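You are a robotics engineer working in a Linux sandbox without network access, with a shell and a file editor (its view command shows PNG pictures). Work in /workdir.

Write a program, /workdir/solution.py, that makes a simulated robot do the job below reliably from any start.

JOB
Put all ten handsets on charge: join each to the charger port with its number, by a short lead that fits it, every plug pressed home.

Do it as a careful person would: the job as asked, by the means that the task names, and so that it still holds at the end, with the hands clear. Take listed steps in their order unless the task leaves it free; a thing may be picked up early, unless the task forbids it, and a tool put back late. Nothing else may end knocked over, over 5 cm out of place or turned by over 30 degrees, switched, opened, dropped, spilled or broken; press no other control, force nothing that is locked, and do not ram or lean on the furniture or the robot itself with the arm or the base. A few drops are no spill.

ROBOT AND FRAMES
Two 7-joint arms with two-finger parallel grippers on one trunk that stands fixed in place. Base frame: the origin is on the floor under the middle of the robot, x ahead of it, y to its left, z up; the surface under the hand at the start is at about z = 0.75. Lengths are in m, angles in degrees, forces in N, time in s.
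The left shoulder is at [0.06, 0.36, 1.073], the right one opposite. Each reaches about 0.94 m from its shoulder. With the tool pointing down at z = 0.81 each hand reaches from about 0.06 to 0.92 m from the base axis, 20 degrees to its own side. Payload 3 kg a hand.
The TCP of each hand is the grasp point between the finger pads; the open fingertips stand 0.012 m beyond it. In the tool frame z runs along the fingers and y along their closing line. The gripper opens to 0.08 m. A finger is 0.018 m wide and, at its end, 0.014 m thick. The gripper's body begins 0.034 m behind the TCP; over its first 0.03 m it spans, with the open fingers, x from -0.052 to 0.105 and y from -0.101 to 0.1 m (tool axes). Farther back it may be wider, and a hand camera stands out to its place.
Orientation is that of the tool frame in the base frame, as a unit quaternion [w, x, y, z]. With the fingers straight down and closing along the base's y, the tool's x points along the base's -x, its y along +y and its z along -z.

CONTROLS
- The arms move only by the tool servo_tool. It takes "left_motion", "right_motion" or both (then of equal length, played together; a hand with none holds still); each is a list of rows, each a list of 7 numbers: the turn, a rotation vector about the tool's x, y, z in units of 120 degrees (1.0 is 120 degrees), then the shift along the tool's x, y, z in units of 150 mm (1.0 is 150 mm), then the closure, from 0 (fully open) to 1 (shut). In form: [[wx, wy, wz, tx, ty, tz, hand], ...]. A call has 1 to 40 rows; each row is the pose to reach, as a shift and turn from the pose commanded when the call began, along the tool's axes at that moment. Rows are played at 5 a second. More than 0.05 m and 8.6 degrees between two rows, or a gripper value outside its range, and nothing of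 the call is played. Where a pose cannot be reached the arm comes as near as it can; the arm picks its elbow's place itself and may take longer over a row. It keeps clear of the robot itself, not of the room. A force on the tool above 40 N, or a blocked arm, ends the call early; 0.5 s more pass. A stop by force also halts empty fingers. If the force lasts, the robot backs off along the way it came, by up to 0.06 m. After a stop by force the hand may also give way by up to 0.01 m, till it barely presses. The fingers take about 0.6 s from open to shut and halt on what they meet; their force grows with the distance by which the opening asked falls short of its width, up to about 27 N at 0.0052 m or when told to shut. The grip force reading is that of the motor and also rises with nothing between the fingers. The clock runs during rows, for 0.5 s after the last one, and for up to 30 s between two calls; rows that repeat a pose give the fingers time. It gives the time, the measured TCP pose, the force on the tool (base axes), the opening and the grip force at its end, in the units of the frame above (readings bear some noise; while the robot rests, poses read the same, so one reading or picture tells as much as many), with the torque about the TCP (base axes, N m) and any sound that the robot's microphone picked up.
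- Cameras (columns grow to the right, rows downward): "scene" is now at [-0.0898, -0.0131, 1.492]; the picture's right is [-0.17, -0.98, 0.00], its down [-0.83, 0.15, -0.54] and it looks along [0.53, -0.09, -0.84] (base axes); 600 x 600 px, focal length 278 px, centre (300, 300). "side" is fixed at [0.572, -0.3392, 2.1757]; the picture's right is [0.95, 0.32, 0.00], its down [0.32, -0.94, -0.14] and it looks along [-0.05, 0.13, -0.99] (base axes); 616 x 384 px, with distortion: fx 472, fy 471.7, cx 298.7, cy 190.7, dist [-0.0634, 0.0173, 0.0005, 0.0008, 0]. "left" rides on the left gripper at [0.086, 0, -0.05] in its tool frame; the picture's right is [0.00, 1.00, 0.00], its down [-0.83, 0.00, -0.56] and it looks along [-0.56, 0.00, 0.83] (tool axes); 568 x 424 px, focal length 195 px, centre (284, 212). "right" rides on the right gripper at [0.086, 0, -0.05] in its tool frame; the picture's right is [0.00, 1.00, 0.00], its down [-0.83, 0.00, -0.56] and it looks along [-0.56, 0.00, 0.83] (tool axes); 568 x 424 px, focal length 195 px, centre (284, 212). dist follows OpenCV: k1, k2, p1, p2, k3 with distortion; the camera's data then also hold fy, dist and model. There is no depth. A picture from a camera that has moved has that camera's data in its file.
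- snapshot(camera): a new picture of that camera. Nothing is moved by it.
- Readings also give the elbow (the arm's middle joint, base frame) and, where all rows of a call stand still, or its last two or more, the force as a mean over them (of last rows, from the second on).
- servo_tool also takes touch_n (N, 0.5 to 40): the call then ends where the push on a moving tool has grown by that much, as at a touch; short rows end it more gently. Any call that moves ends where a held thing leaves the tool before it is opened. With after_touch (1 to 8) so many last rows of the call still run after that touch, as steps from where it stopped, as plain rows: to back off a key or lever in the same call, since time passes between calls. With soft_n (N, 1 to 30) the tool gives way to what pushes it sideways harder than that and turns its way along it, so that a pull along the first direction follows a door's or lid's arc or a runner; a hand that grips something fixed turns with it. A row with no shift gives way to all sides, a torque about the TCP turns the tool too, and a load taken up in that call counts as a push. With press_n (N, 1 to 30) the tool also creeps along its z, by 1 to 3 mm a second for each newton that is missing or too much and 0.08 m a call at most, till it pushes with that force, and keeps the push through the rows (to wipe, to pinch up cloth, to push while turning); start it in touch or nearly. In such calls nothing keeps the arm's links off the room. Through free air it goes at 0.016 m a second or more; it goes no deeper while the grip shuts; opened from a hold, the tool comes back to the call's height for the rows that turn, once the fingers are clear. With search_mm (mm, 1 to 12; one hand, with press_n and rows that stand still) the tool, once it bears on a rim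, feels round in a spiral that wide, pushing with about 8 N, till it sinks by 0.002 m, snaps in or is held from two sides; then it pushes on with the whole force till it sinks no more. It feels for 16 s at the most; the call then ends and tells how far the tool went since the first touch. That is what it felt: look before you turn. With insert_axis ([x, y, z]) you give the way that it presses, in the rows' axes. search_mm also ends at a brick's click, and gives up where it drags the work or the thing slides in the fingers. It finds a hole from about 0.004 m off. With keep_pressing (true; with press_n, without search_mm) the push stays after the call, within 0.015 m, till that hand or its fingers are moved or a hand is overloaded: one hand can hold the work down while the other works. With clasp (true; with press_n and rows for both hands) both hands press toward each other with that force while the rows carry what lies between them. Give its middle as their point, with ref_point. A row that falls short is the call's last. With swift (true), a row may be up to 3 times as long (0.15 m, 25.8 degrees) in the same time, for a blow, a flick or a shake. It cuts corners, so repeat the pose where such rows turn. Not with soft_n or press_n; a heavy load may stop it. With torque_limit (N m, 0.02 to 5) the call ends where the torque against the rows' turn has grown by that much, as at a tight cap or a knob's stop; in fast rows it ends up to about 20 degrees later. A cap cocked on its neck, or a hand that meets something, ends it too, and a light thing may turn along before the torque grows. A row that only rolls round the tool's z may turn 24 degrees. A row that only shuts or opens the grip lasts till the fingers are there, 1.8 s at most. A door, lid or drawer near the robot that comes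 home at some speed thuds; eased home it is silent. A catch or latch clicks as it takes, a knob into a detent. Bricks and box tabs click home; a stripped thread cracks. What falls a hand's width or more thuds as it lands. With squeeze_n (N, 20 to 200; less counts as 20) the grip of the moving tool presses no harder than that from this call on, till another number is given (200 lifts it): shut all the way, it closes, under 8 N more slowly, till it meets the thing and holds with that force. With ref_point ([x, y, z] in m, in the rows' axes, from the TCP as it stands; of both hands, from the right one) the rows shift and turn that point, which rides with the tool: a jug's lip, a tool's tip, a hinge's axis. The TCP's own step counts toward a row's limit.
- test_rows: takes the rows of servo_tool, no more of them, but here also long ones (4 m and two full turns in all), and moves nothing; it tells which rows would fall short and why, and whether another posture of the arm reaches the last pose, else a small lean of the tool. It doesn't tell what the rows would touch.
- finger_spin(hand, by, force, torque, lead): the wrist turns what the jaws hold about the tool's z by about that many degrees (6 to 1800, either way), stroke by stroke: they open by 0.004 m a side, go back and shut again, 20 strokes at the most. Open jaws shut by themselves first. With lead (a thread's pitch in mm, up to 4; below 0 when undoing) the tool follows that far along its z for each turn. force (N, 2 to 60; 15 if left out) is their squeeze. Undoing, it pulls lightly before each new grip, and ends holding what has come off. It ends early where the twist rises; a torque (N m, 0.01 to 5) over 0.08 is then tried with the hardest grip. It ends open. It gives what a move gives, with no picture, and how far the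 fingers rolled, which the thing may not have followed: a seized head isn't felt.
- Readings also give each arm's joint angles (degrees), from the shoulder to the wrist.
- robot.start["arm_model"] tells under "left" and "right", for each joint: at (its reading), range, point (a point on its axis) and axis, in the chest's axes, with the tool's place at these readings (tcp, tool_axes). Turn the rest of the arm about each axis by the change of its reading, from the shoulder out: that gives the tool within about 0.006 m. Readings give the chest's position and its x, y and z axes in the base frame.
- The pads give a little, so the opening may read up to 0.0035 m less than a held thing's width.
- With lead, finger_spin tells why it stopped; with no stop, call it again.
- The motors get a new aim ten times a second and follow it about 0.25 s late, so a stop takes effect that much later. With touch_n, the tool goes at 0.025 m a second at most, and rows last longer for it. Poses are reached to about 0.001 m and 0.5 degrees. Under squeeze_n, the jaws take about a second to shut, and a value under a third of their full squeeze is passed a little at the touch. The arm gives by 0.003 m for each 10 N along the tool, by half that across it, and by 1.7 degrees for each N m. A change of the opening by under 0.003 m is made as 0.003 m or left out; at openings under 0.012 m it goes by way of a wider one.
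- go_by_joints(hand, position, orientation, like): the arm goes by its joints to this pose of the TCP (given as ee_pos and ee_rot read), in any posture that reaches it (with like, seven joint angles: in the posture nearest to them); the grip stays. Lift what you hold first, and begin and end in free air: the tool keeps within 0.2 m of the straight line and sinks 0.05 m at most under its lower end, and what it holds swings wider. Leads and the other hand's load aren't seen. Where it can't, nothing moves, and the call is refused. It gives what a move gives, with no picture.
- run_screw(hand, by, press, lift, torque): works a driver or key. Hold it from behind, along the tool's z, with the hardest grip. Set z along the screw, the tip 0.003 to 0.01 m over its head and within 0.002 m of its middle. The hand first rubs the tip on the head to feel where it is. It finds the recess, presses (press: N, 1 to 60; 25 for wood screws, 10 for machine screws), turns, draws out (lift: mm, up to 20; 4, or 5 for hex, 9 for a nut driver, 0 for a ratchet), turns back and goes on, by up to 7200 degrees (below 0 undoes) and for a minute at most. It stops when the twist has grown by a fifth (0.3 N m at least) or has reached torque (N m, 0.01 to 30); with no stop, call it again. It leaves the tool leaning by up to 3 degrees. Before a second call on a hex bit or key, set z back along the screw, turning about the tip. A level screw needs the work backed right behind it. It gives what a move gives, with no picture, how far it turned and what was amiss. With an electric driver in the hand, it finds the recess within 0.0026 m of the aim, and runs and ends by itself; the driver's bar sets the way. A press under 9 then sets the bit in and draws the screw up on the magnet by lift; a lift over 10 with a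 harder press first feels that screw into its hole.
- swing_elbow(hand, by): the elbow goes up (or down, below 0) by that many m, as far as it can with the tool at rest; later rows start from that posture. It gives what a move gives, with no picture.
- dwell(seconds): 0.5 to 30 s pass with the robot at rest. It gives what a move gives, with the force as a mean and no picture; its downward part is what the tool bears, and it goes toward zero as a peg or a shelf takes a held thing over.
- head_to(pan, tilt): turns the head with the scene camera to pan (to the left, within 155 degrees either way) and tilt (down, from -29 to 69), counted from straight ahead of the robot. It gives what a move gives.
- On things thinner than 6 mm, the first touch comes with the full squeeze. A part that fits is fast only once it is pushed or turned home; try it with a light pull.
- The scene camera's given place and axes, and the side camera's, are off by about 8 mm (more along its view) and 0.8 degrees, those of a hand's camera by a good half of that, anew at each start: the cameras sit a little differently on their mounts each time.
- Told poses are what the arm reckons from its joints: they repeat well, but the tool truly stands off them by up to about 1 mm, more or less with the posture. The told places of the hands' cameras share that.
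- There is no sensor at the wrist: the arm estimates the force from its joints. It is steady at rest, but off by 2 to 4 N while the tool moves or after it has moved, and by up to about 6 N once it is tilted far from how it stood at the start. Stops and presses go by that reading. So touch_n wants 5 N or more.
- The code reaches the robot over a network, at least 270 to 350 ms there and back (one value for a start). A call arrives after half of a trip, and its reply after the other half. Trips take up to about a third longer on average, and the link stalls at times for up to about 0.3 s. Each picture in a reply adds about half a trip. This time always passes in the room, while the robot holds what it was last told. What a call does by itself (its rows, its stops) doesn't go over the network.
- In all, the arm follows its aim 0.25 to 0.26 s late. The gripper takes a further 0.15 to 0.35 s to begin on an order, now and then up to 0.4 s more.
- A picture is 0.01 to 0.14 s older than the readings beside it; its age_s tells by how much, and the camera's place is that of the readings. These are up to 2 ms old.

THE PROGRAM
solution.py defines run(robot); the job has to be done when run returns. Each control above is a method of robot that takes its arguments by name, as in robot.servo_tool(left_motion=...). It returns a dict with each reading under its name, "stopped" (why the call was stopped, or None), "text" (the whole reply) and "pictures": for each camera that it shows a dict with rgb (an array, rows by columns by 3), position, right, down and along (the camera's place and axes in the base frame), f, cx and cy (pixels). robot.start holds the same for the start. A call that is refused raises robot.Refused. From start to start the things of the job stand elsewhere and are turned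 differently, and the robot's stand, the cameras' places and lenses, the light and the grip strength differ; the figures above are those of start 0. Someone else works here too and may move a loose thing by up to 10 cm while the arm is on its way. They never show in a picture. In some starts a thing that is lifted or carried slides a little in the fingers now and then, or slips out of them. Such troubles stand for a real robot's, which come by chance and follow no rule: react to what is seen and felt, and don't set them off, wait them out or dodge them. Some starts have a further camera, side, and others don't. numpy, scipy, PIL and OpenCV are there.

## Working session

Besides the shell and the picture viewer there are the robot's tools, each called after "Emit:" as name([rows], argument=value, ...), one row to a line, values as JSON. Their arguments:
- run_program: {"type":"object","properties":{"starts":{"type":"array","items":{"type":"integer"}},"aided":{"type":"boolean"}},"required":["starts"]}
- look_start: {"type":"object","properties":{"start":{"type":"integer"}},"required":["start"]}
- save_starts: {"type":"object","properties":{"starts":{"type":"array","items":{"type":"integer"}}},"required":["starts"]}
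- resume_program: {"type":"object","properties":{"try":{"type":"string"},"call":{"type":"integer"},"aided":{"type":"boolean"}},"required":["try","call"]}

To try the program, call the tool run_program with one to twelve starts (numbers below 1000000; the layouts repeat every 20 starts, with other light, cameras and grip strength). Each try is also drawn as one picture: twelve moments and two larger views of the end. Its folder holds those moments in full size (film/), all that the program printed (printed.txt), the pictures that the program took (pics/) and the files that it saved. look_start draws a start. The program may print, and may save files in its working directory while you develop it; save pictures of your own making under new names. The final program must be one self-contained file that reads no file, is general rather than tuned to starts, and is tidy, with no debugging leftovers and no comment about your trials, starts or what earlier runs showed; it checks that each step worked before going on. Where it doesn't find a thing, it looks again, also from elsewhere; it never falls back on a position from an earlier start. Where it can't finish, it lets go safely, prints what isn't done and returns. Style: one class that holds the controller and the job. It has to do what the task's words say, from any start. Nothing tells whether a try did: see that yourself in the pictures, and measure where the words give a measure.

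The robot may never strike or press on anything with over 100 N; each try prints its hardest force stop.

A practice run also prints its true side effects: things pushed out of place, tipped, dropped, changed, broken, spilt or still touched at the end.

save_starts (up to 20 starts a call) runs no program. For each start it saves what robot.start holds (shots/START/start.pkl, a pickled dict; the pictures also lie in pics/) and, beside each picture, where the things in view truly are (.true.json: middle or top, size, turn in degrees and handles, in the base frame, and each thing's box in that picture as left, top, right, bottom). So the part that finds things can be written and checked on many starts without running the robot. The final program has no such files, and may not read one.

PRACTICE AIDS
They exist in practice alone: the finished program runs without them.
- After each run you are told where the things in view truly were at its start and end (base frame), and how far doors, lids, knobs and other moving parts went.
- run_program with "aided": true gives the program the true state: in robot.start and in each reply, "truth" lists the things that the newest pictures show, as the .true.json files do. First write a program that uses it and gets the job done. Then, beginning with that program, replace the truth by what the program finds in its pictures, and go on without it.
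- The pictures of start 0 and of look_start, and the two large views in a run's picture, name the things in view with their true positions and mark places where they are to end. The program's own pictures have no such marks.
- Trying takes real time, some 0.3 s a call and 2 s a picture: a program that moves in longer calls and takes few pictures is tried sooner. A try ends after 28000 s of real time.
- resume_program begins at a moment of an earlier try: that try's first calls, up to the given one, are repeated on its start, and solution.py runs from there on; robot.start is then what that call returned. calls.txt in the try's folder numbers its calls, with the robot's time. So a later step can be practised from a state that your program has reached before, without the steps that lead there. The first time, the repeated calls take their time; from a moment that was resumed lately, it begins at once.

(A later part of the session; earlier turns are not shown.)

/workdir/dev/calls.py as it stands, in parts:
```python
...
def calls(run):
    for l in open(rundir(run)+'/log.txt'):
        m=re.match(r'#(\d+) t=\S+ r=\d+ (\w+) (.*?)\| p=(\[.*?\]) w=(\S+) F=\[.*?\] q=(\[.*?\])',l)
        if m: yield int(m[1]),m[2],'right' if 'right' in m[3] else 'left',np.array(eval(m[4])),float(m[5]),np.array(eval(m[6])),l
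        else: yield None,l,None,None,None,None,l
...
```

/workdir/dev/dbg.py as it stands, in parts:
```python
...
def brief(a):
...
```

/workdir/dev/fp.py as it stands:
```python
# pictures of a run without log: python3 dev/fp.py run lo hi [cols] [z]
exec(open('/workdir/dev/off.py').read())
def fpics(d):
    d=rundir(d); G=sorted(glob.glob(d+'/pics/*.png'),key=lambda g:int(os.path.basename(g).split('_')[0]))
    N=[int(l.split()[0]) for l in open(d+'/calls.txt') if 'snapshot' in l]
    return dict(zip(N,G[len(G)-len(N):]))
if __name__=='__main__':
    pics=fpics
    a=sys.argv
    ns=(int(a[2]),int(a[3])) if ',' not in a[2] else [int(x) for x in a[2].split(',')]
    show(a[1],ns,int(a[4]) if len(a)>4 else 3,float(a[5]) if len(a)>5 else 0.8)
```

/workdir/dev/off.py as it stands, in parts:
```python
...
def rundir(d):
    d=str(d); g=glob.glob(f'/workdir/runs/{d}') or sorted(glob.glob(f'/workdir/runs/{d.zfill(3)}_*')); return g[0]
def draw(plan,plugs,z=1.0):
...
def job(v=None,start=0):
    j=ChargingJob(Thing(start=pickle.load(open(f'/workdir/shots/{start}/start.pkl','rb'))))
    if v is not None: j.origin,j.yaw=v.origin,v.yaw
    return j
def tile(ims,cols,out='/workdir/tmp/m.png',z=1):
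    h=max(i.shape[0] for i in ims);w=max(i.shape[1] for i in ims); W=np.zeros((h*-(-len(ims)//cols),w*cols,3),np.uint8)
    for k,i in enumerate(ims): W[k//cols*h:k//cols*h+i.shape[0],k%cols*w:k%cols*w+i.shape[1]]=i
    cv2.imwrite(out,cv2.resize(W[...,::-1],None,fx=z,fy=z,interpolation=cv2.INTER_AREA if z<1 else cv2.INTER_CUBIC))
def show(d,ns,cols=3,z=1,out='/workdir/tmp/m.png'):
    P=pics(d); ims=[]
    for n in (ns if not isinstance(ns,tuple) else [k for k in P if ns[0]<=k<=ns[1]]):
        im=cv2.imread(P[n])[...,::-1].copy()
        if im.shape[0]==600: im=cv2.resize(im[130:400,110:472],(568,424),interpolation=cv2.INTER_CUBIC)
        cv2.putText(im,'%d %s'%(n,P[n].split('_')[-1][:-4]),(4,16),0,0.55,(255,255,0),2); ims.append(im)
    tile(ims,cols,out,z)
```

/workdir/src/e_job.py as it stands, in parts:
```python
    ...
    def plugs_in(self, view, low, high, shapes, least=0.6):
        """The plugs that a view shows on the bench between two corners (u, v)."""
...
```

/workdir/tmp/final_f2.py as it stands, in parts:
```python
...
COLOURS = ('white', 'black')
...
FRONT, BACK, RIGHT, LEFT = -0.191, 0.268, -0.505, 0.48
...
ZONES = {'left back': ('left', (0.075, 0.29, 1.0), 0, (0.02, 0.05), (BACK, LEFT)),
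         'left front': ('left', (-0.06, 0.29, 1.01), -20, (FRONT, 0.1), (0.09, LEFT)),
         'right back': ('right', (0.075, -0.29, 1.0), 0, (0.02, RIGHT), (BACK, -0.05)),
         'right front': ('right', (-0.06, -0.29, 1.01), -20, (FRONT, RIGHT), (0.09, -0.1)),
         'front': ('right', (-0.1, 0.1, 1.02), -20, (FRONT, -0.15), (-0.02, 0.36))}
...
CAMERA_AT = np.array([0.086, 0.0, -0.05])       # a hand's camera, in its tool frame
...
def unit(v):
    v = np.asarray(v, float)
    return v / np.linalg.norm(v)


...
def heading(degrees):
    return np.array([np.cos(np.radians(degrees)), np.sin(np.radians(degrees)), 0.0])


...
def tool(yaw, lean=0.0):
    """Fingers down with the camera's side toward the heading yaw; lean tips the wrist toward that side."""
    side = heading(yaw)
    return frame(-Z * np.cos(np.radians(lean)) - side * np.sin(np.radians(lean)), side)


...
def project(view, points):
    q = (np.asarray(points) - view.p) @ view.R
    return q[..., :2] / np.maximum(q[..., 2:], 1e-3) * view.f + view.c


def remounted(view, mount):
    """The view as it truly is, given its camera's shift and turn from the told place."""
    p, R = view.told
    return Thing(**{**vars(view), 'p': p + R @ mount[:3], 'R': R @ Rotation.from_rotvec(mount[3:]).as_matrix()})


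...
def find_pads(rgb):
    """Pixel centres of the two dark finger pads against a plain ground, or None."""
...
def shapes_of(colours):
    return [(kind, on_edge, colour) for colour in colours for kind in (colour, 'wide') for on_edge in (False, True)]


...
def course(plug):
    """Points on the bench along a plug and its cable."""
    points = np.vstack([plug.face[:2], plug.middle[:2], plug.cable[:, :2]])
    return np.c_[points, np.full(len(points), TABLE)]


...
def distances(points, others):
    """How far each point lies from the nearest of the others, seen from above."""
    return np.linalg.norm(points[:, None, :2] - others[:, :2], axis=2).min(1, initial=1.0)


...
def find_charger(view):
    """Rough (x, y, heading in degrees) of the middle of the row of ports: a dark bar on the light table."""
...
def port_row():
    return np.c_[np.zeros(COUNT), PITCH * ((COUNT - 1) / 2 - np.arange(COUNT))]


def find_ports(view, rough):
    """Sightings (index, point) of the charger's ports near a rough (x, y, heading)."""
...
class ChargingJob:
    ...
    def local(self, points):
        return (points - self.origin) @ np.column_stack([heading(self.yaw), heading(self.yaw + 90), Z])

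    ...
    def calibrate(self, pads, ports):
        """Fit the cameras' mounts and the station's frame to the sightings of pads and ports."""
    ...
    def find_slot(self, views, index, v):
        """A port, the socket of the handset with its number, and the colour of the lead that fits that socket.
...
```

View /workdir/tmp/m.png

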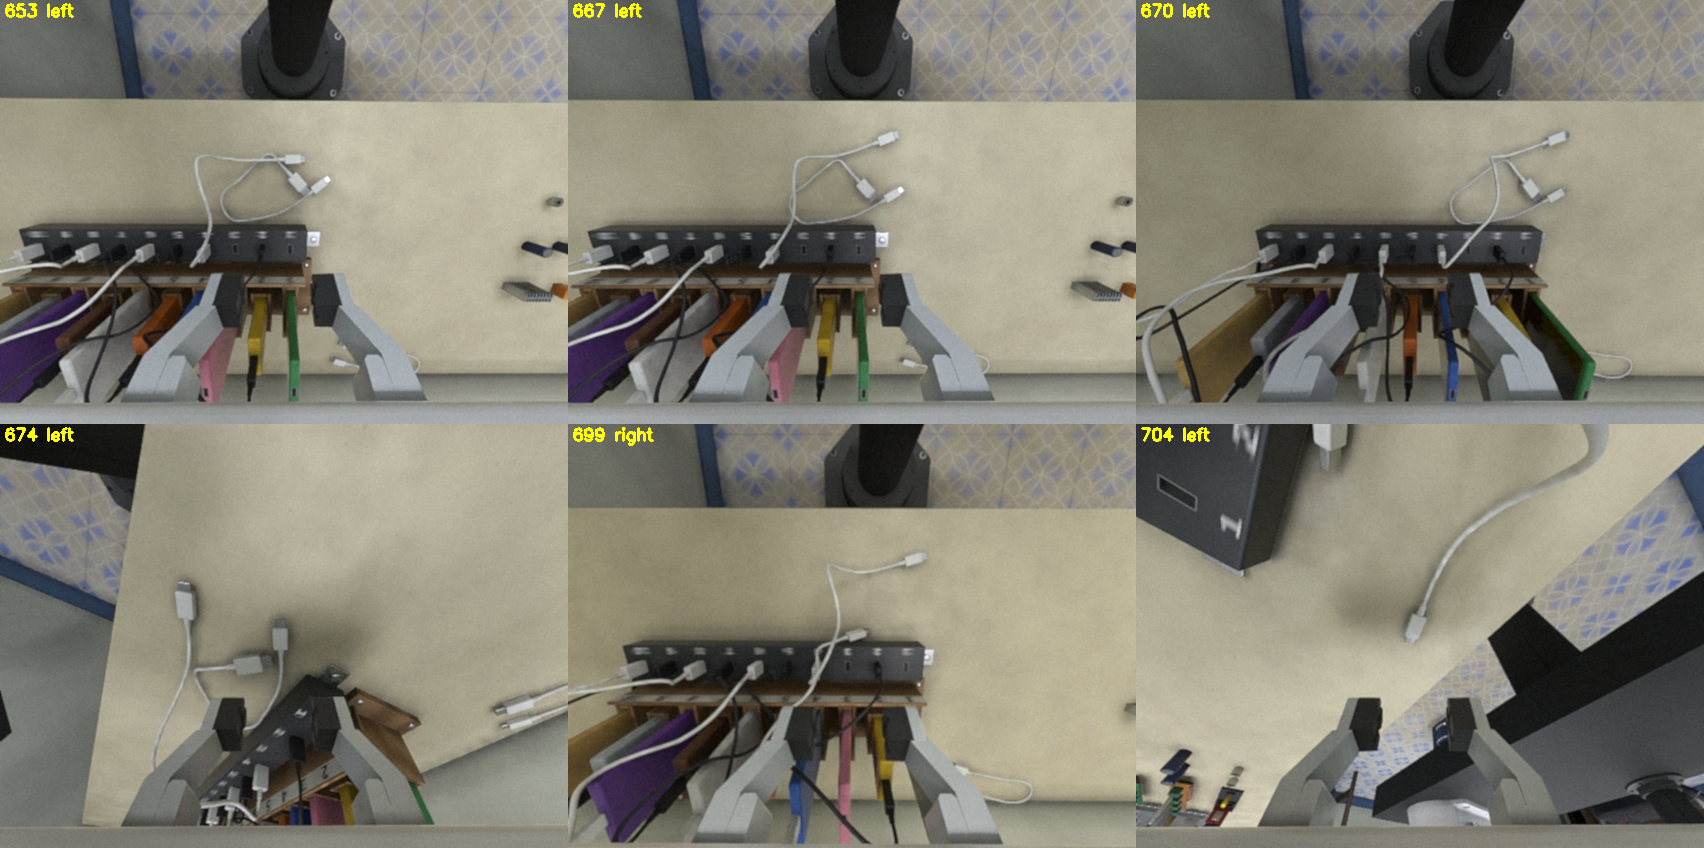

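```bash
cd /workdir; cat > dev/rp.py <<'E'
# offline views of a run without log
exec(open('/workdir/dev/fp.py').read().split("if __name__")[0])
CAMR=np.column_stack([[0,1,0],unit([-0.83,0,-0.56]),unit([-0.56,0,0.83])])
def fview(f,mount=np.zeros(6)):
    d=json.load(open(f[:-4]+'.json')); hand=f.split('_')[-1][:-4]
    told=np.array(d['position']),np.column_stack([d['right'],d['down'],d['along']])
    R=told[1]@CAMR.T; p=told[0]-R@CAMERA_AT
    v=remounted(Thing(rgb=cv2.imread(f)[...,::-1].copy(),f=d['f'],c=np.array([d['cx'],d['cy']])-0.5,told=told,hand=hand,tool=(p,R)),mount)
    ft=project(v,p+R@[0.011,0,0.013])[1]; v.clear=np.zeros(v.rgb.shape[:2],np.uint8); v.clear[2:int(ft)-2,2:-2]=1
    return v
def fjob(run):
    P=fpics(run); j=job(); cache=f'/workdir/tmp/cal_{run}.pkl'
    if os.path.exists(cache): vars(j).update(pickle.load(open(cache,'rb')))
    else:
        F=list(P.values()); pads=[]
        for f in F[:2]:
            v=fview(f); px=find_pads(v.rgb)
            if px is not None: pads.append((v,px))
        j.calibrate(pads,[]); r=find_charger(fview(F[2],j.mount['right'])); j.origin,j.yaw=np.r_[r[:2],0],r[2]
        V,ports=[],[]
        for f in F[3:11]:
            v=fview(f,j.mount[f.split('_')[-1][:-4]]); near=[(i,p) for i,p in find_ports(v,np.r_[j.origin[:2],j.yaw]) if abs(p-v.p)[1]<0.16]
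            if len(near)>3: ports.append((v,[i for i,_ in near],project(v,[p for _,p in near])))
            V.append(v)
        j.calibrate(pads,ports); V=[remounted(v,j.mount[v.hand]) for v in V]
        j.slots=[j.find_slot(V,i,v) for i,(_,v) in enumerate(port_row())]
        pickle.dump({k:getattr(j,k) for k in ('origin','yaw','mount','slots')},open(cache,'wb'))
    return j,P,lambda n: fview(P[n],j.mount[P[n].split('_')[-1][:-4]])
E
python3 - <<'E'
exec(open('/workdir/dev/rp.py').read())
j,P,V=fjob('063_start153'); print(j.origin,j.yaw)
slot=j.slots[3]; ims=[]
hand,_,_,low,high=ZONES['front']
for n in (599,615):
    pl=j.plugs_in(V(n),low,high,shapes_of(COLOURS)); print(n,[brief(p) for p in pl])
j.loose={'front':pl}; ims.append(draw(pl[0].plan,pl,1.4))
shapes=[('white',False,'white'),('white',True,'white'),('wide',False,'white')]
for n in (653,667,670):
    seen=j.plugs_in(V(n),(FRONT,slot.v-0.25),(0.05,slot.v+0.3),shapes)
    for plug in seen:
        known=[round(np.linalg.norm(plug.middle-p.middle),3) for p in pl]
        loose=[(distances(course(plug),course(p))<0.004).sum() for p in seen if p.kind=='wide']
        print(n,brief(plug),'known',known,'loose',loose,'inward',(plug.face-slot.port)@heading(plug.yaw)<0,'d',distances(slot.port[None],course(plug))[0].round(3))
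    ims.append(draw(seen[0].plan,seen,1.4))
tile(ims,2)
E
python3 -c "
exec(open('/workdir/dev/rp.py').read())
pics=fpics
show('063_start153',[572,599,603,615,618,656],3,0.8,'/workdir/tmp/m2.png')"
```

```text
[ 0.5323 -0.2024  0.    ] -0.020090613297467377
599 []
615 ['<w white edge 0.84 (0.4580,0.1032) 123 c12>', '<w wide 0.81 (0.4029,-0.1109) 210 c17>', '<w white 0.79 (0.4375,0.0217) 136 c56>', '<w wide 0.72 (0.4486,-0.0131) 45 c56>']
653 <w white 0.76 (0.4113,-0.0174) 90 c42> known [np.float64(0.133), np.float64(0.077), np.float64(0.054), np.float64(0.029)] loose [np.int64(39)] inward False d 0.028
653 <w white 0.69 (0.4408,0.0183) 128 c56> known [np.float64(0.086), np.float64(0.12), np.float64(0.005), np.float64(0.032)] loose [np.int64(4)] inward False d 0.047
653 <w wide 0.61 (0.4517,-0.0135) 42 c46> known [np.float64(0.118), np.float64(0.088), np.float64(0.036), np.float64(0.003)] loose [np.int64(48)] inward False d 0.029
667 <w wide 0.85 (0.4592,-0.0142) 42 c37> known [np.float64(0.118), np.float64(0.091), np.float64(0.037), np.float64(0.01)] loose [np.int64(39)] inward False d 0.034
667 <w white 0.84 (0.3808,0.0149) 110 c40> known [np.float64(0.119), np.float64(0.114), np.float64(0.061), np.float64(0.062)] loose [np.int64(29)] inward False d 0.033
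667 <w white 0.78 (0.4548,0.0256) 122 c56> known [np.float64(0.078), np.float64(0.13), np.float64(0.016), np.float64(0.043)] loose [np.int64(25)] inward False d 0.045
670 <w white edge 0.83 (0.4564,0.0233) 122 c56> known [np.float64(0.08), np.float64(0.129), np.float64(0.017), np.float64(0.042)] loose [] inward False d 0.045
670 <w white 0.83 (0.3823,0.0147) 110 c14> known [np.float64(0.119), np.float64(0.113), np.float64(0.06), np.float64(0.06)] loose [] inward False d 0.142
670 <w white 0.81 (0.4570,-0.0129) 42 c12> known [np.float64(0.115), np.float64(0.092), np.float64(0.035), np.float64(0.009)] loose [] inward False d 0.141
```

View /workdir/tmp/m.png

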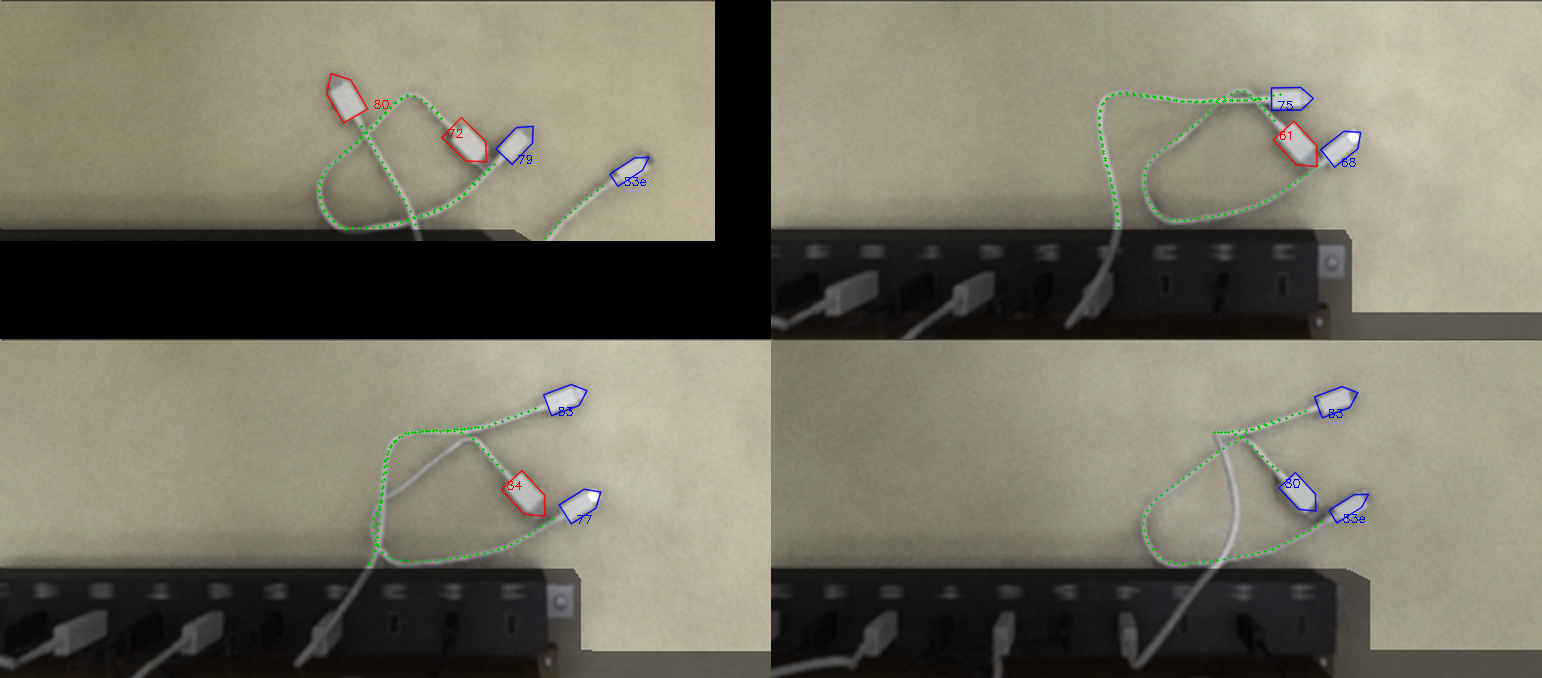

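View /workdir/tmp/m2.png

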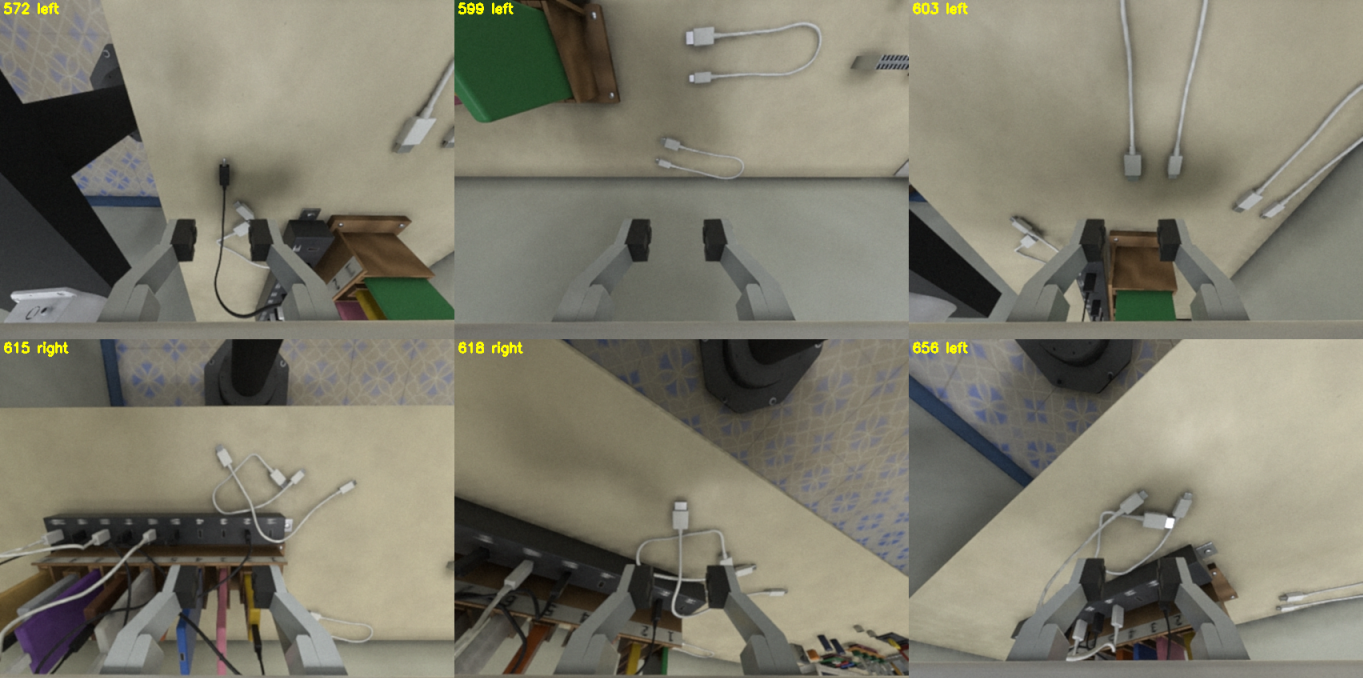

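```bash
cd /workdir; python3 -c "
exec(open('/workdir/dev/rp.py').read())
pics=fpics
show('063_start140',[450,479,483,488,500,504,587,590,594,607,611,640],4,0.75,'/workdir/tmp/m.png')
show('063_start153',[444,448,453,466,470,506,535,539,543,568],4,0.7,'/workdir/tmp/m2.png')"; sed -n 504,660p runs/063_start140/calls.txt | sed 's/ s servo_tool//; s/ s go_by_joints/J/; s/ s snapshot/P/' | tr '\n' ';'
```

```text
504 1064.6P;505 1066.9;506 1069.1;507 1070.6;508 1076.0;509 1077.4J;510 1080.8J;511 1083.5;512 1085.0;513 1086.5;514 1088.0;515 1089.7;516 1091.1;517 1093.6J;518 1095.8;519 1097.4J;520 1101.5;521 1102.6;522 1107.8;523 1109.1;524 1110.2;525 1111.3;526 1112.5;527 1113.5;528 1114.8;529 1115.9;530 1117.0;531 1118.0;532 1121.0;533 1122.1;534 1123.2;535 1124.2;536 1125.4;537 1126.6;538 1127.7;539 1128.9;540 1130.0;541 1131.3;542 1132.4;543 1133.6;544 1134.9;545 1136.0;546 1138.6;547 1139.8;548 1140.9;549 1142.3;550 1143.4;551 1144.5;552 1145.6;553 1146.7;554 1147.8;555 1148.8;556 1149.9;557 1150.9;558 1152.0;559 1153.1;560 1154.4;561 1155.5;562 1156.6;563 1157.7;564 1160.7;565 1161.9;566 1163.1;567 1164.2;568 1165.5;569 1166.6;570 1167.7;571 1168.7;572 1169.8;573 1172.8;574 1173.8;575 1175.0;576 1176.1;577 1177.3;578 1178.4;579 1179.5;580 1180.7;581 1181.8;582 1182.8;583 1183.9;584 1184.9;585 1188.2;586 1189.7;587 1190.1P;588 1194.4;589 1196.5;590 1196.9P;591 1200.4;592 1202.3J;593 1204.2;594 1204.6P;595 1208.6;596 1210.5;597 1212.0;598 1214.3;599 1216.0;600 1221.1;601 1222.5;602 1224.3;603 1225.7;604 1228.7;605 1231.5J;606 1233.1;607 1233.6P;608 1236.3;609 1238.8J;610 1240.7;611 1241.1P;612 1243.9;613 1246.2;614 1247.6;615 1252.6;616 1255.5J;617 1258.1;618 1259.6;619 1262.6;620 1264.1;621 1265.5;622 1268.9;623 1270.6;624 1272.1;625 1273.7;626 1275.3;627 1277.1;628 1282.3J;629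 1286.3;630 1287.9;631 1296.9;632 1298.4;633 1300.4;634 1302.0;635 1303.4;636 1306.0;637 1307.5;638 1308.0P;639 1309.2;640 1309.5P;641 1310.8;642 1311.4P;643 1312.7;644 1313.0P;645 1316.2J;646 1320.4J;647 1320.8P;648 1324.4J;649 1327.3J;650 1327.7P;651 1329.1;652 1329.4P;653 1330.8;654 1331.1P;655 1332.5;656 1332.9P;657 1336.1J;658 1339.5J;659 1339.9P;660 1343.7J;
```

View /workdir/tmp/m.png

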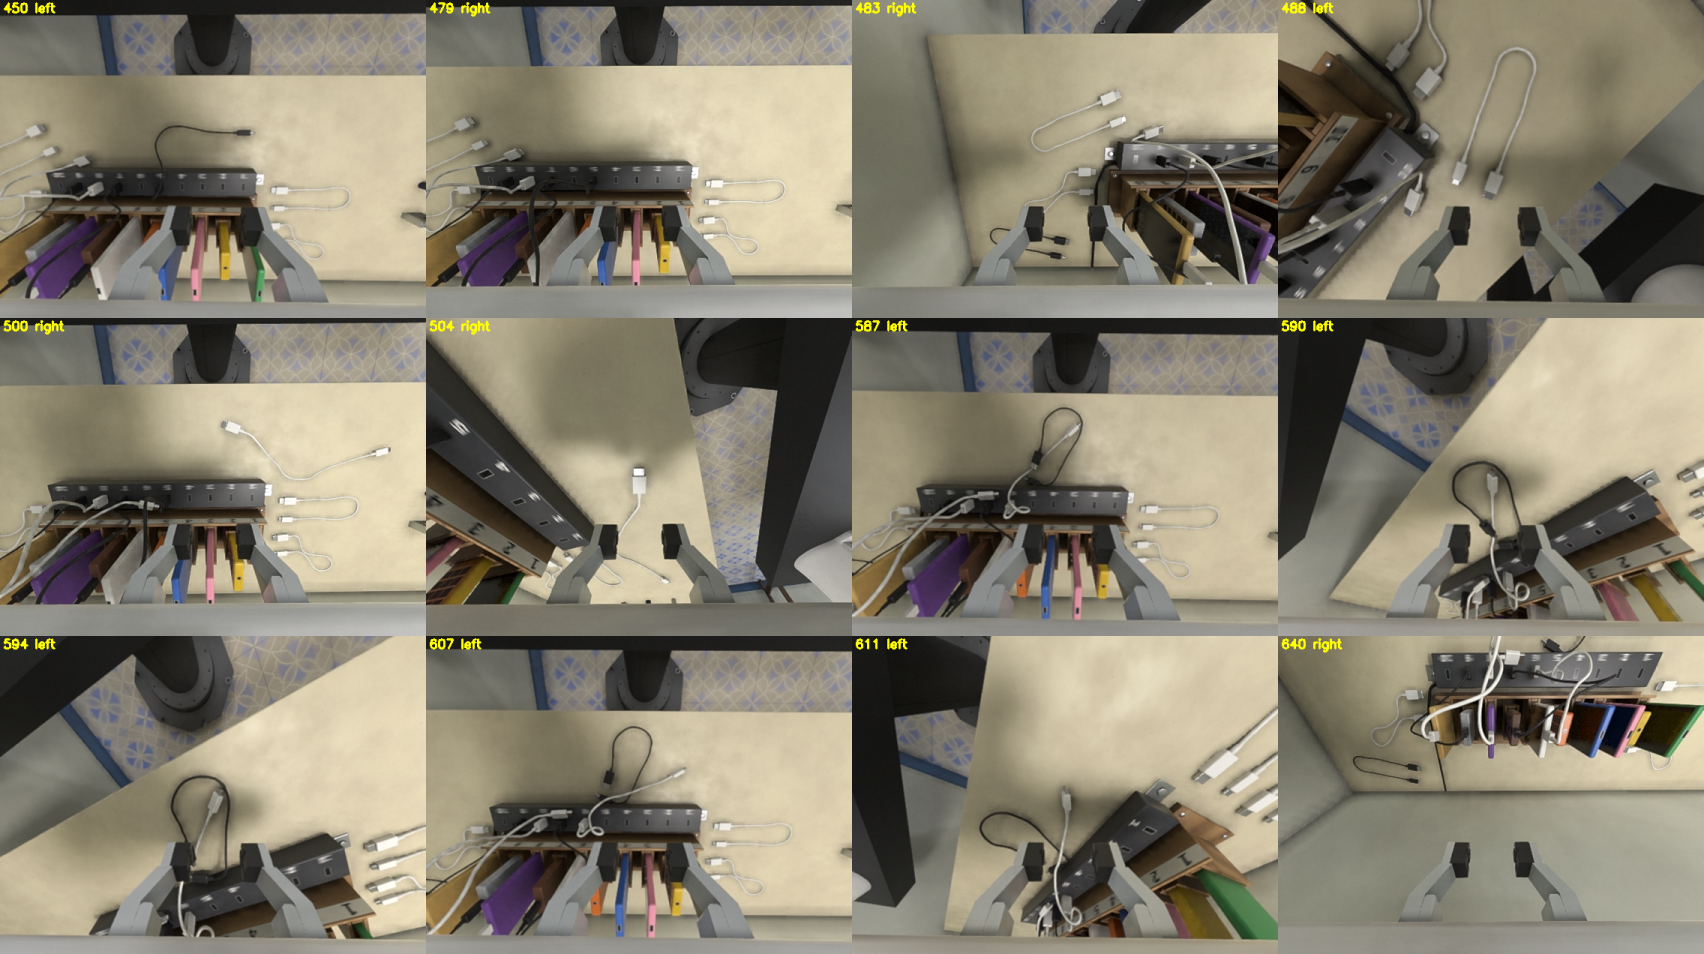

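View /workdir/tmp/m2.png

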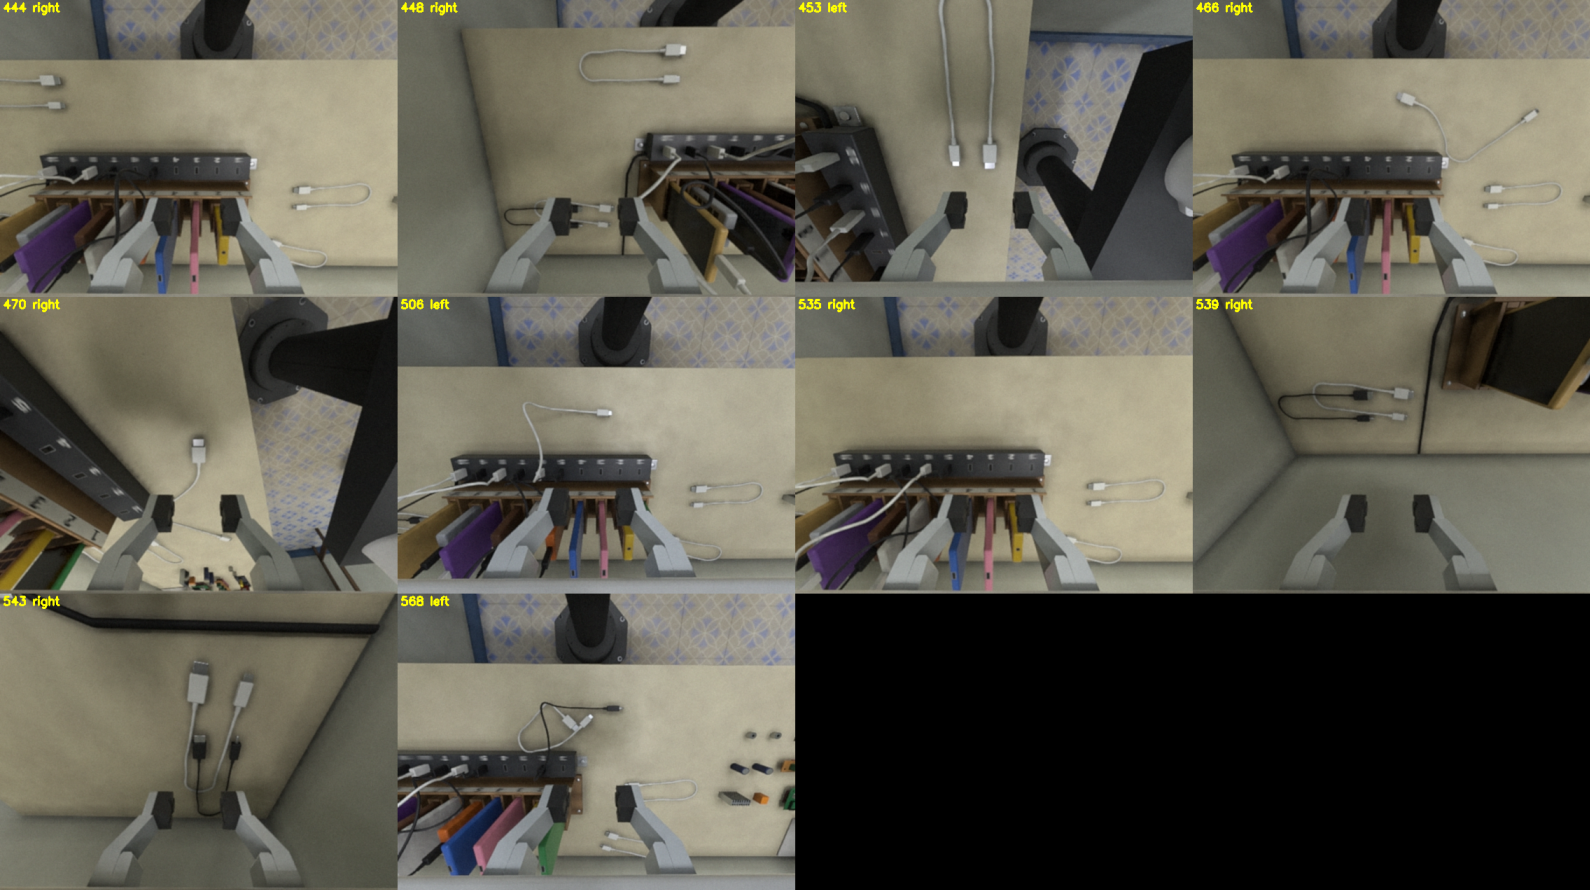

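```bash
cd /workdir; python3 -c "
exec(open('/workdir/dev/rp.py').read())
pics=fpics
show('063_start140',[167,200,222,226,280,283,311,315,364],3,1,'/workdir/tmp/m.png')"; sed -n 226,312p runs/063_start140/calls.txt | sed 's/ s servo_tool//; s/ s go_by_joints/J/; s/ s snapshot/P/' | tr '\n' ';'
```

```text
226 502.1P;227 504.4;228 506.6;229 508.1;230 512.8;231 514.2J;232 517.5J;233 520.3;234 521.9;235 523.6;236 525.1;237 526.9;238 528.4;239 530.9J;240 533.1;241 534.8J;242 538.9;243 540.0;244 544.4;245 545.9;246 547.0;247 548.2;248 549.3;249 550.4;250 551.5;251 552.7;252 553.8;253 554.9;254 556.0;255 558.6;256 559.7;257 560.8;258 561.9;259 563.0;260 564.0;261 565.1;262 566.2;263 567.3;264 568.4;265 569.5;266 570.5;267 571.6;268 572.7;269 573.7;270 574.8;271 576.1;272 577.2;273 578.3;274 579.5;275 580.6;276 581.8;277 582.8;278 585.5;279 587.2;280 587.5P;281 590.0;282 591.5;283 592.0P;284 594.3;285 600.6J;286 602.5;287 602.9P;288 605.2;289 607.5;290 608.9;291 616.5;292 618.9J;293 621.4;294 622.9;295 626.1;296 627.8;297 629.3;298 631.0;299 632.6;300 634.3;301 638.6J;302 641.5;303 644.0;304 648.2;305 649.7;306 651.8;307 653.3;308 654.8;309 656.5;310 658.2;311 658.6P;312 659.9;
```

View /workdir/tmp/m.png

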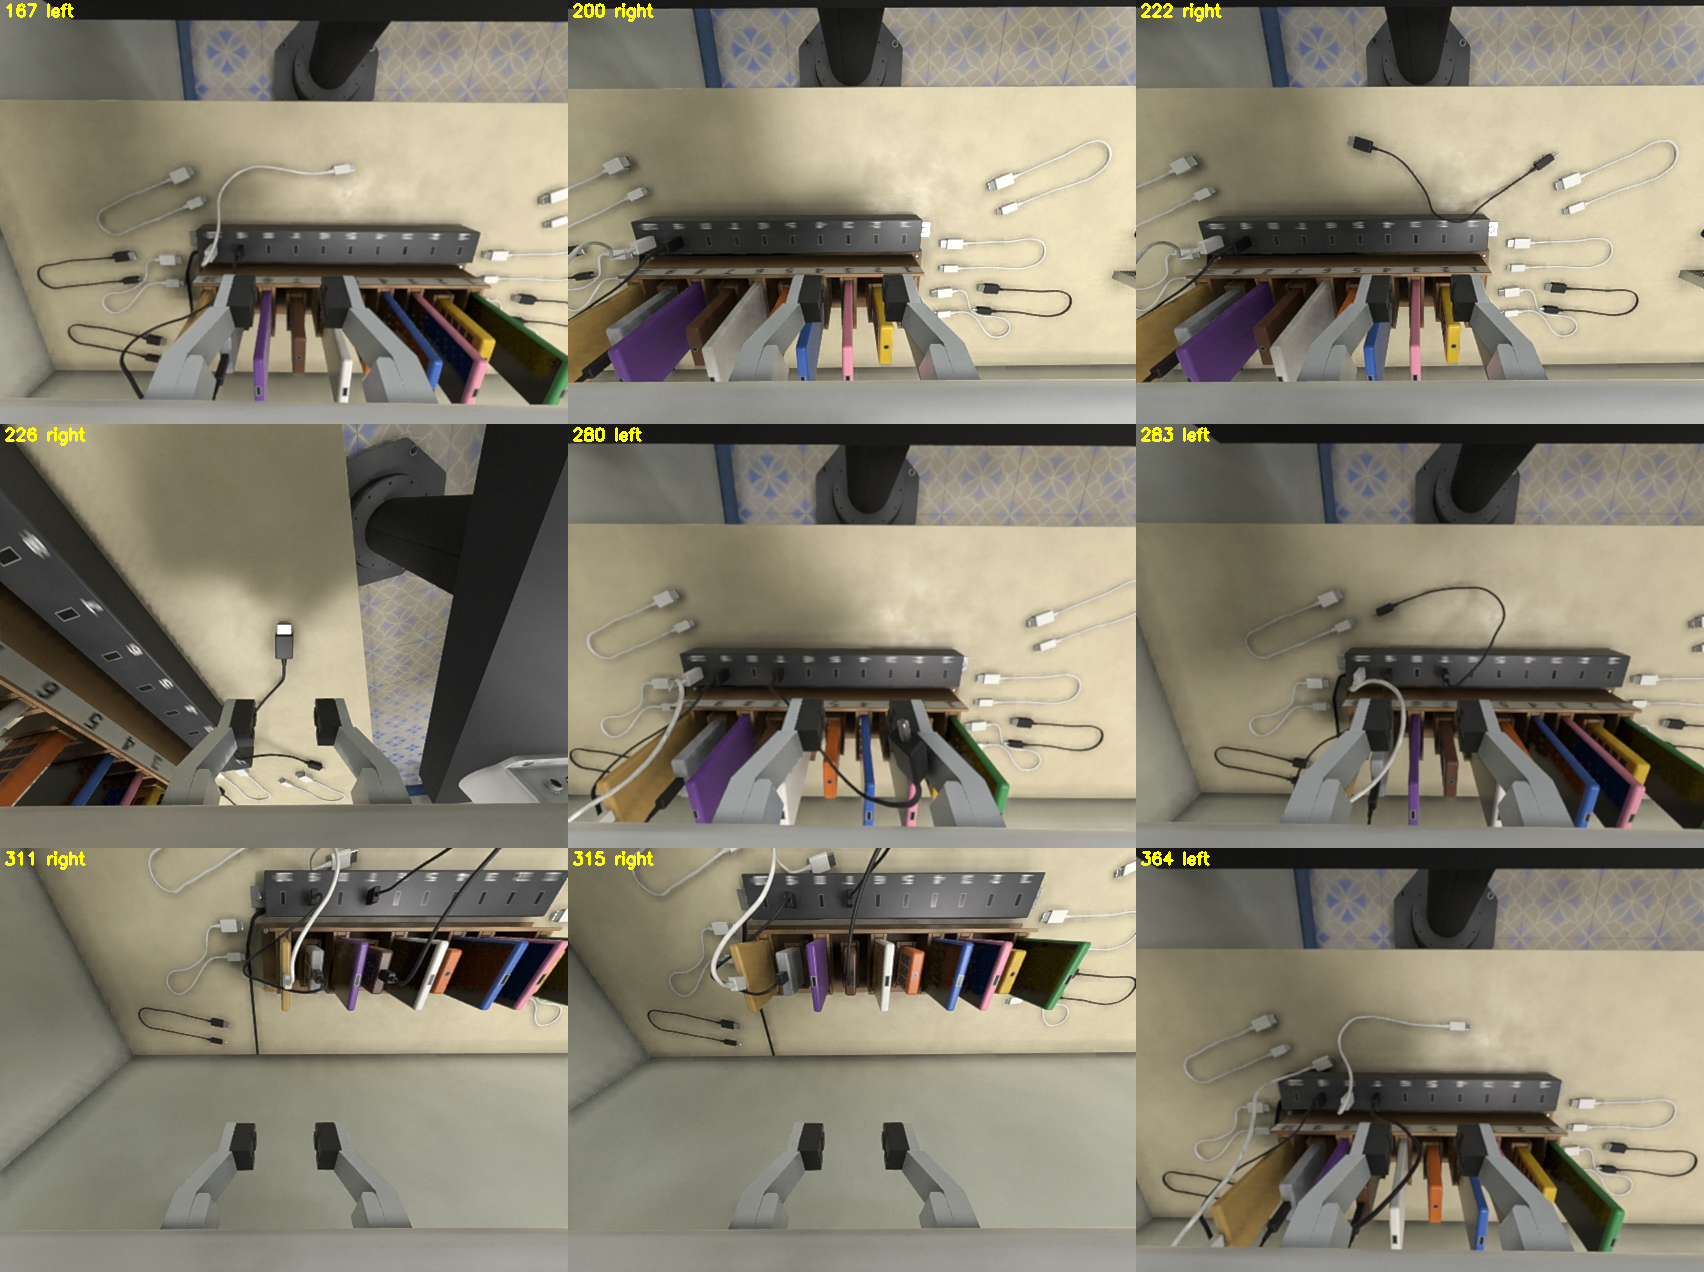

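```bash
cd /workdir; python3 - <<'E'
exec(open('/workdir/dev/rp.py').read())
for r in ('063_start158','063_start157'):
    j,P,V=fjob(r); print(r,j.origin,j.yaw)
    L=[l.split() for l in open(rundir(r)+'/calls.txt')]
    print([l for l in L if len(l)>4][:5])
    lo,hi=(700,1040) if '158' in r else (480,700)
    for n in P:
        if lo<n<hi:
            v=V(n); p,R=v.tool; print(n,v.hand[0],np.round(j.local(p),3),round(np.degrees(np.arctan2(R[1,0],R[0,0]))),end=' | ')
    print()
E
```

```text
Traceback (most recent call last):
  File "<stdin>", line 3, in <module>
  File "<string>", line 19, in fjob
TypeError: 'NoneType' object is not subscriptable
```

```bash
cd /workdir; python3 - <<'E'
s=open('dev/rp.py').read()
s=s.replace('''        for f in F[:2]:
            v=fview(f); px=find_pads(v.rgb)
            if px is not None: pads.append((v,px))
        j.calibrate(pads,[]); r=find_charger(fview(F[2],j.mount['right'])); j.origin,j.yaw=np.r_[r[:2],0],r[2]
''','''        while fview(F[0]).tool[0][2]>1.2:
            v=fview(F.pop(0)); px=find_pads(v.rgb)
            if px is not None: pads.append((v,px))
        j.calibrate(pads,[]); r=None
        while r is None: r=find_charger(fview(F.pop(0),j.mount['right']))
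        j.origin,j.yaw=np.r_[r[:2],0],r[2]
''').replace('F[3:11]','F[:8]')
open('dev/rp.py','w').write(s)
exec(s)
for r in ('063_start158','063_start157'):
    j,P,V=fjob(r); print(r,j.origin,j.yaw,list(P)[:14])
    lo,hi=(700,1040) if '158' in r else (480,700)
    for n in P:
        if lo<n<hi:
            v=V(n); p,R=v.tool; print(n,v.hand[0],np.round(j.local(p),3),round(np.degrees(np.arctan2(R[1,0],R[0,0]))),end=' | ')
    print()
E
```

```text
063_start158 [ 0.4323 -0.2034  0.    ] -0.005831879952194536 [2, 3, 5, 7, 9, 14, 16, 18, 20, 25, 27, 29, 31, 34]
707 l [-0.057  0.157  0.954] 180 | 711 l [-0.097  0.241  0.839] 91 | 736 r [-0.036  0.101  0.945] 180 | 741 l [0.16  0.29  0.951] 180 | 746 r [0.207 0.233 0.84 ] -174 | 757 r [-0.036  0.101  0.945] 180 | 762 l [0.16 0.29 0.95] -180 | 767 r [0.206 0.249 0.839] -178 | 778 r [-0.035  0.1    0.945] -180 | 783 l [0.161 0.289 0.951] 180 | 787 l [0.135 0.242 0.844] 39 | 796 l [0.161 0.29  0.951] 180 | 801 r [0.074 0.318 0.839] 162 | 837 l [-0.056  0.195  0.954] -180 | 841 l [-0.117  0.248  0.839] 95 | 867 l [0.161 0.291 0.951] -180 | 870 l [0.003 0.289 0.935] -180 | 875 r [ 0.162 -0.289  0.952] -180 | 878 r [ 0.146 -0.337  0.839] -177 | 889 r [-0.035  0.1    0.946] -180 | 893 r [ 0.161 -0.289  0.952] 180 | 898 l [0.161 0.29  0.951] 180 | 901 l [0.003 0.29  0.935] -180 | 906 r [ 0.006 -0.29   0.935] -180 | 909 r [ 0.156 -0.338  0.839] -169 | 920 r [-0.035  0.1    0.945] -180 | 925 l [0.16  0.29  0.951] 180 | 928 l [0.004 0.289 0.934] 180 | 933 r [ 0.161 -0.289  0.952] 180 | 936 r [ 0.003 -0.29   0.935] 180 | 939 r [ 0.163 -0.335  0.838] -151 | 947 r [ 0.162 -0.289  0.951] -180 | 951 r [ 0.125 -0.285  0.841] 86 | 964 r [-0.035  0.1    0.945] -180 | 968 r [-0.122  0.172  0.84 ] -72 | 1004 l [-0.056  0.271  0.954] 180 | 1007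 l [-0.188  0.265  0.839] -147 | 1032 r [ 0.122 -0.17   1.061] 180 | 1034 r [ 0.121 -0.133  1.061] -180 | 1036 r [ 0.122 -0.095  1.061] -180 | 1038 r [ 0.122 -0.057  1.061] 180 | 
063_start157 [ 0.4322 -0.154   0.    ] -0.09072061925387295 [2, 3, 5, 9, 11, 13, 15, 20, 22, 24, 26, 29, 32, 37]
486 r [-0.036  0.1    0.945] -180 | 489 r [0.179 0.321 0.844] -145 | 499 l [0.16  0.289 0.951] 180 | 502 l [0.002 0.29  0.935] -180 | 507 r [-0.02   0.279  0.84 ] -108 | 543 l [-0.057  0.082  0.954] -180 | 547 l [-0.091  0.141  0.84 ] 86 | 572 r [-0.035  0.101  0.946] -180 | 577 l [0.16  0.29  0.951] -180 | 582 r [0.164 0.334 0.841] -143 | 598 r [-0.036  0.101  0.946] -180 | 603 l [0.161 0.289 0.952] -180 | 607 l [0.154 0.254 0.841] 107 | 619 r [-0.035  0.1    0.945] 180 | 623 r [-0.124  0.114  0.84 ] -84 | 644 l [-0.056  0.234  0.954] 180 | 648 l [-0.08   0.273  0.84 ] 84 | 677 r [-0.035  0.1    0.945] -180 | 682 l [0.16  0.291 0.95 ] -180 | 686 l [0.069 0.259 0.841] 106 | 698 r [-0.035  0.101  0.945] -180 | 
```

```bash
cd /workdir; python3 -c "
exec(open('/workdir/dev/rp.py').read())
pics=fpics
show('063_start158',[741,746,762,767,783,875,878,909,939],3,0.9,'/workdir/tmp/m.png')"; for r in '746,758' '767,779' '878,890' '909,921'; do sed -n ${r}p runs/063_start158/calls.txt | sed 's/ s servo_tool//; s/ s go_by_joints/J/; s/ s snapshot/P/' | tr '\n' ';'; echo; done; echo; sed -n 577,600p runs/063_start157/calls.txt | sed 's/ s servo_tool//; s/ s go_by_joints/J/; s/ s snapshot/P/' | tr '\n' ';'
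```

```text
746 1627.0P;747 1630.6;748 1633.8;749 1635.2;750 1636.3;751 1638.0;752 1640.1;753 1643.2;754 1646.6J;755 1650.5J;756 1651.9;757 1652.3P;758 1654.1;
767 1678.9P;768 1682.4;769 1684.8;770 1686.2;771 1687.3;772 1688.8;773 1690.7;774 1693.0;775 1696.3J;776 1699.4J;777 1700.9;778 1701.2P;779 1703.0;
878 1915.7P;879 1918.8;880 1921.1;881 1922.4;882 1923.5;883 1925.0;884 1926.9;885 1929.1;886 1931.7J;887 1934.7J;888 1936.4;889 1936.7P;890 1938.6;
909 1977.5P;910 1980.5;911 1982.7;912 1984.2;913 1985.3;914 1986.8;915 1988.7;916 1990.8;917 1993.3J;918 1996.5J;919 1998.1;920 1998.5P;921 2000.2;

577 1228.2P;578 1233.0;579 1236.0J;580 1239.0J;581 1241.3;582 1241.7P;583 1244.7;584 1246.9;585 1248.5;586 1251.3;587 1252.8;588 1255.2;589 1257.3J;590 1258.4;591 1259.8;592 1261.6;593 1262.6;594 1264.5;595 1267.0J;596 1270.2J;597 1271.7;598 1272.1P;599 1273.8;600 1277.0J;
```

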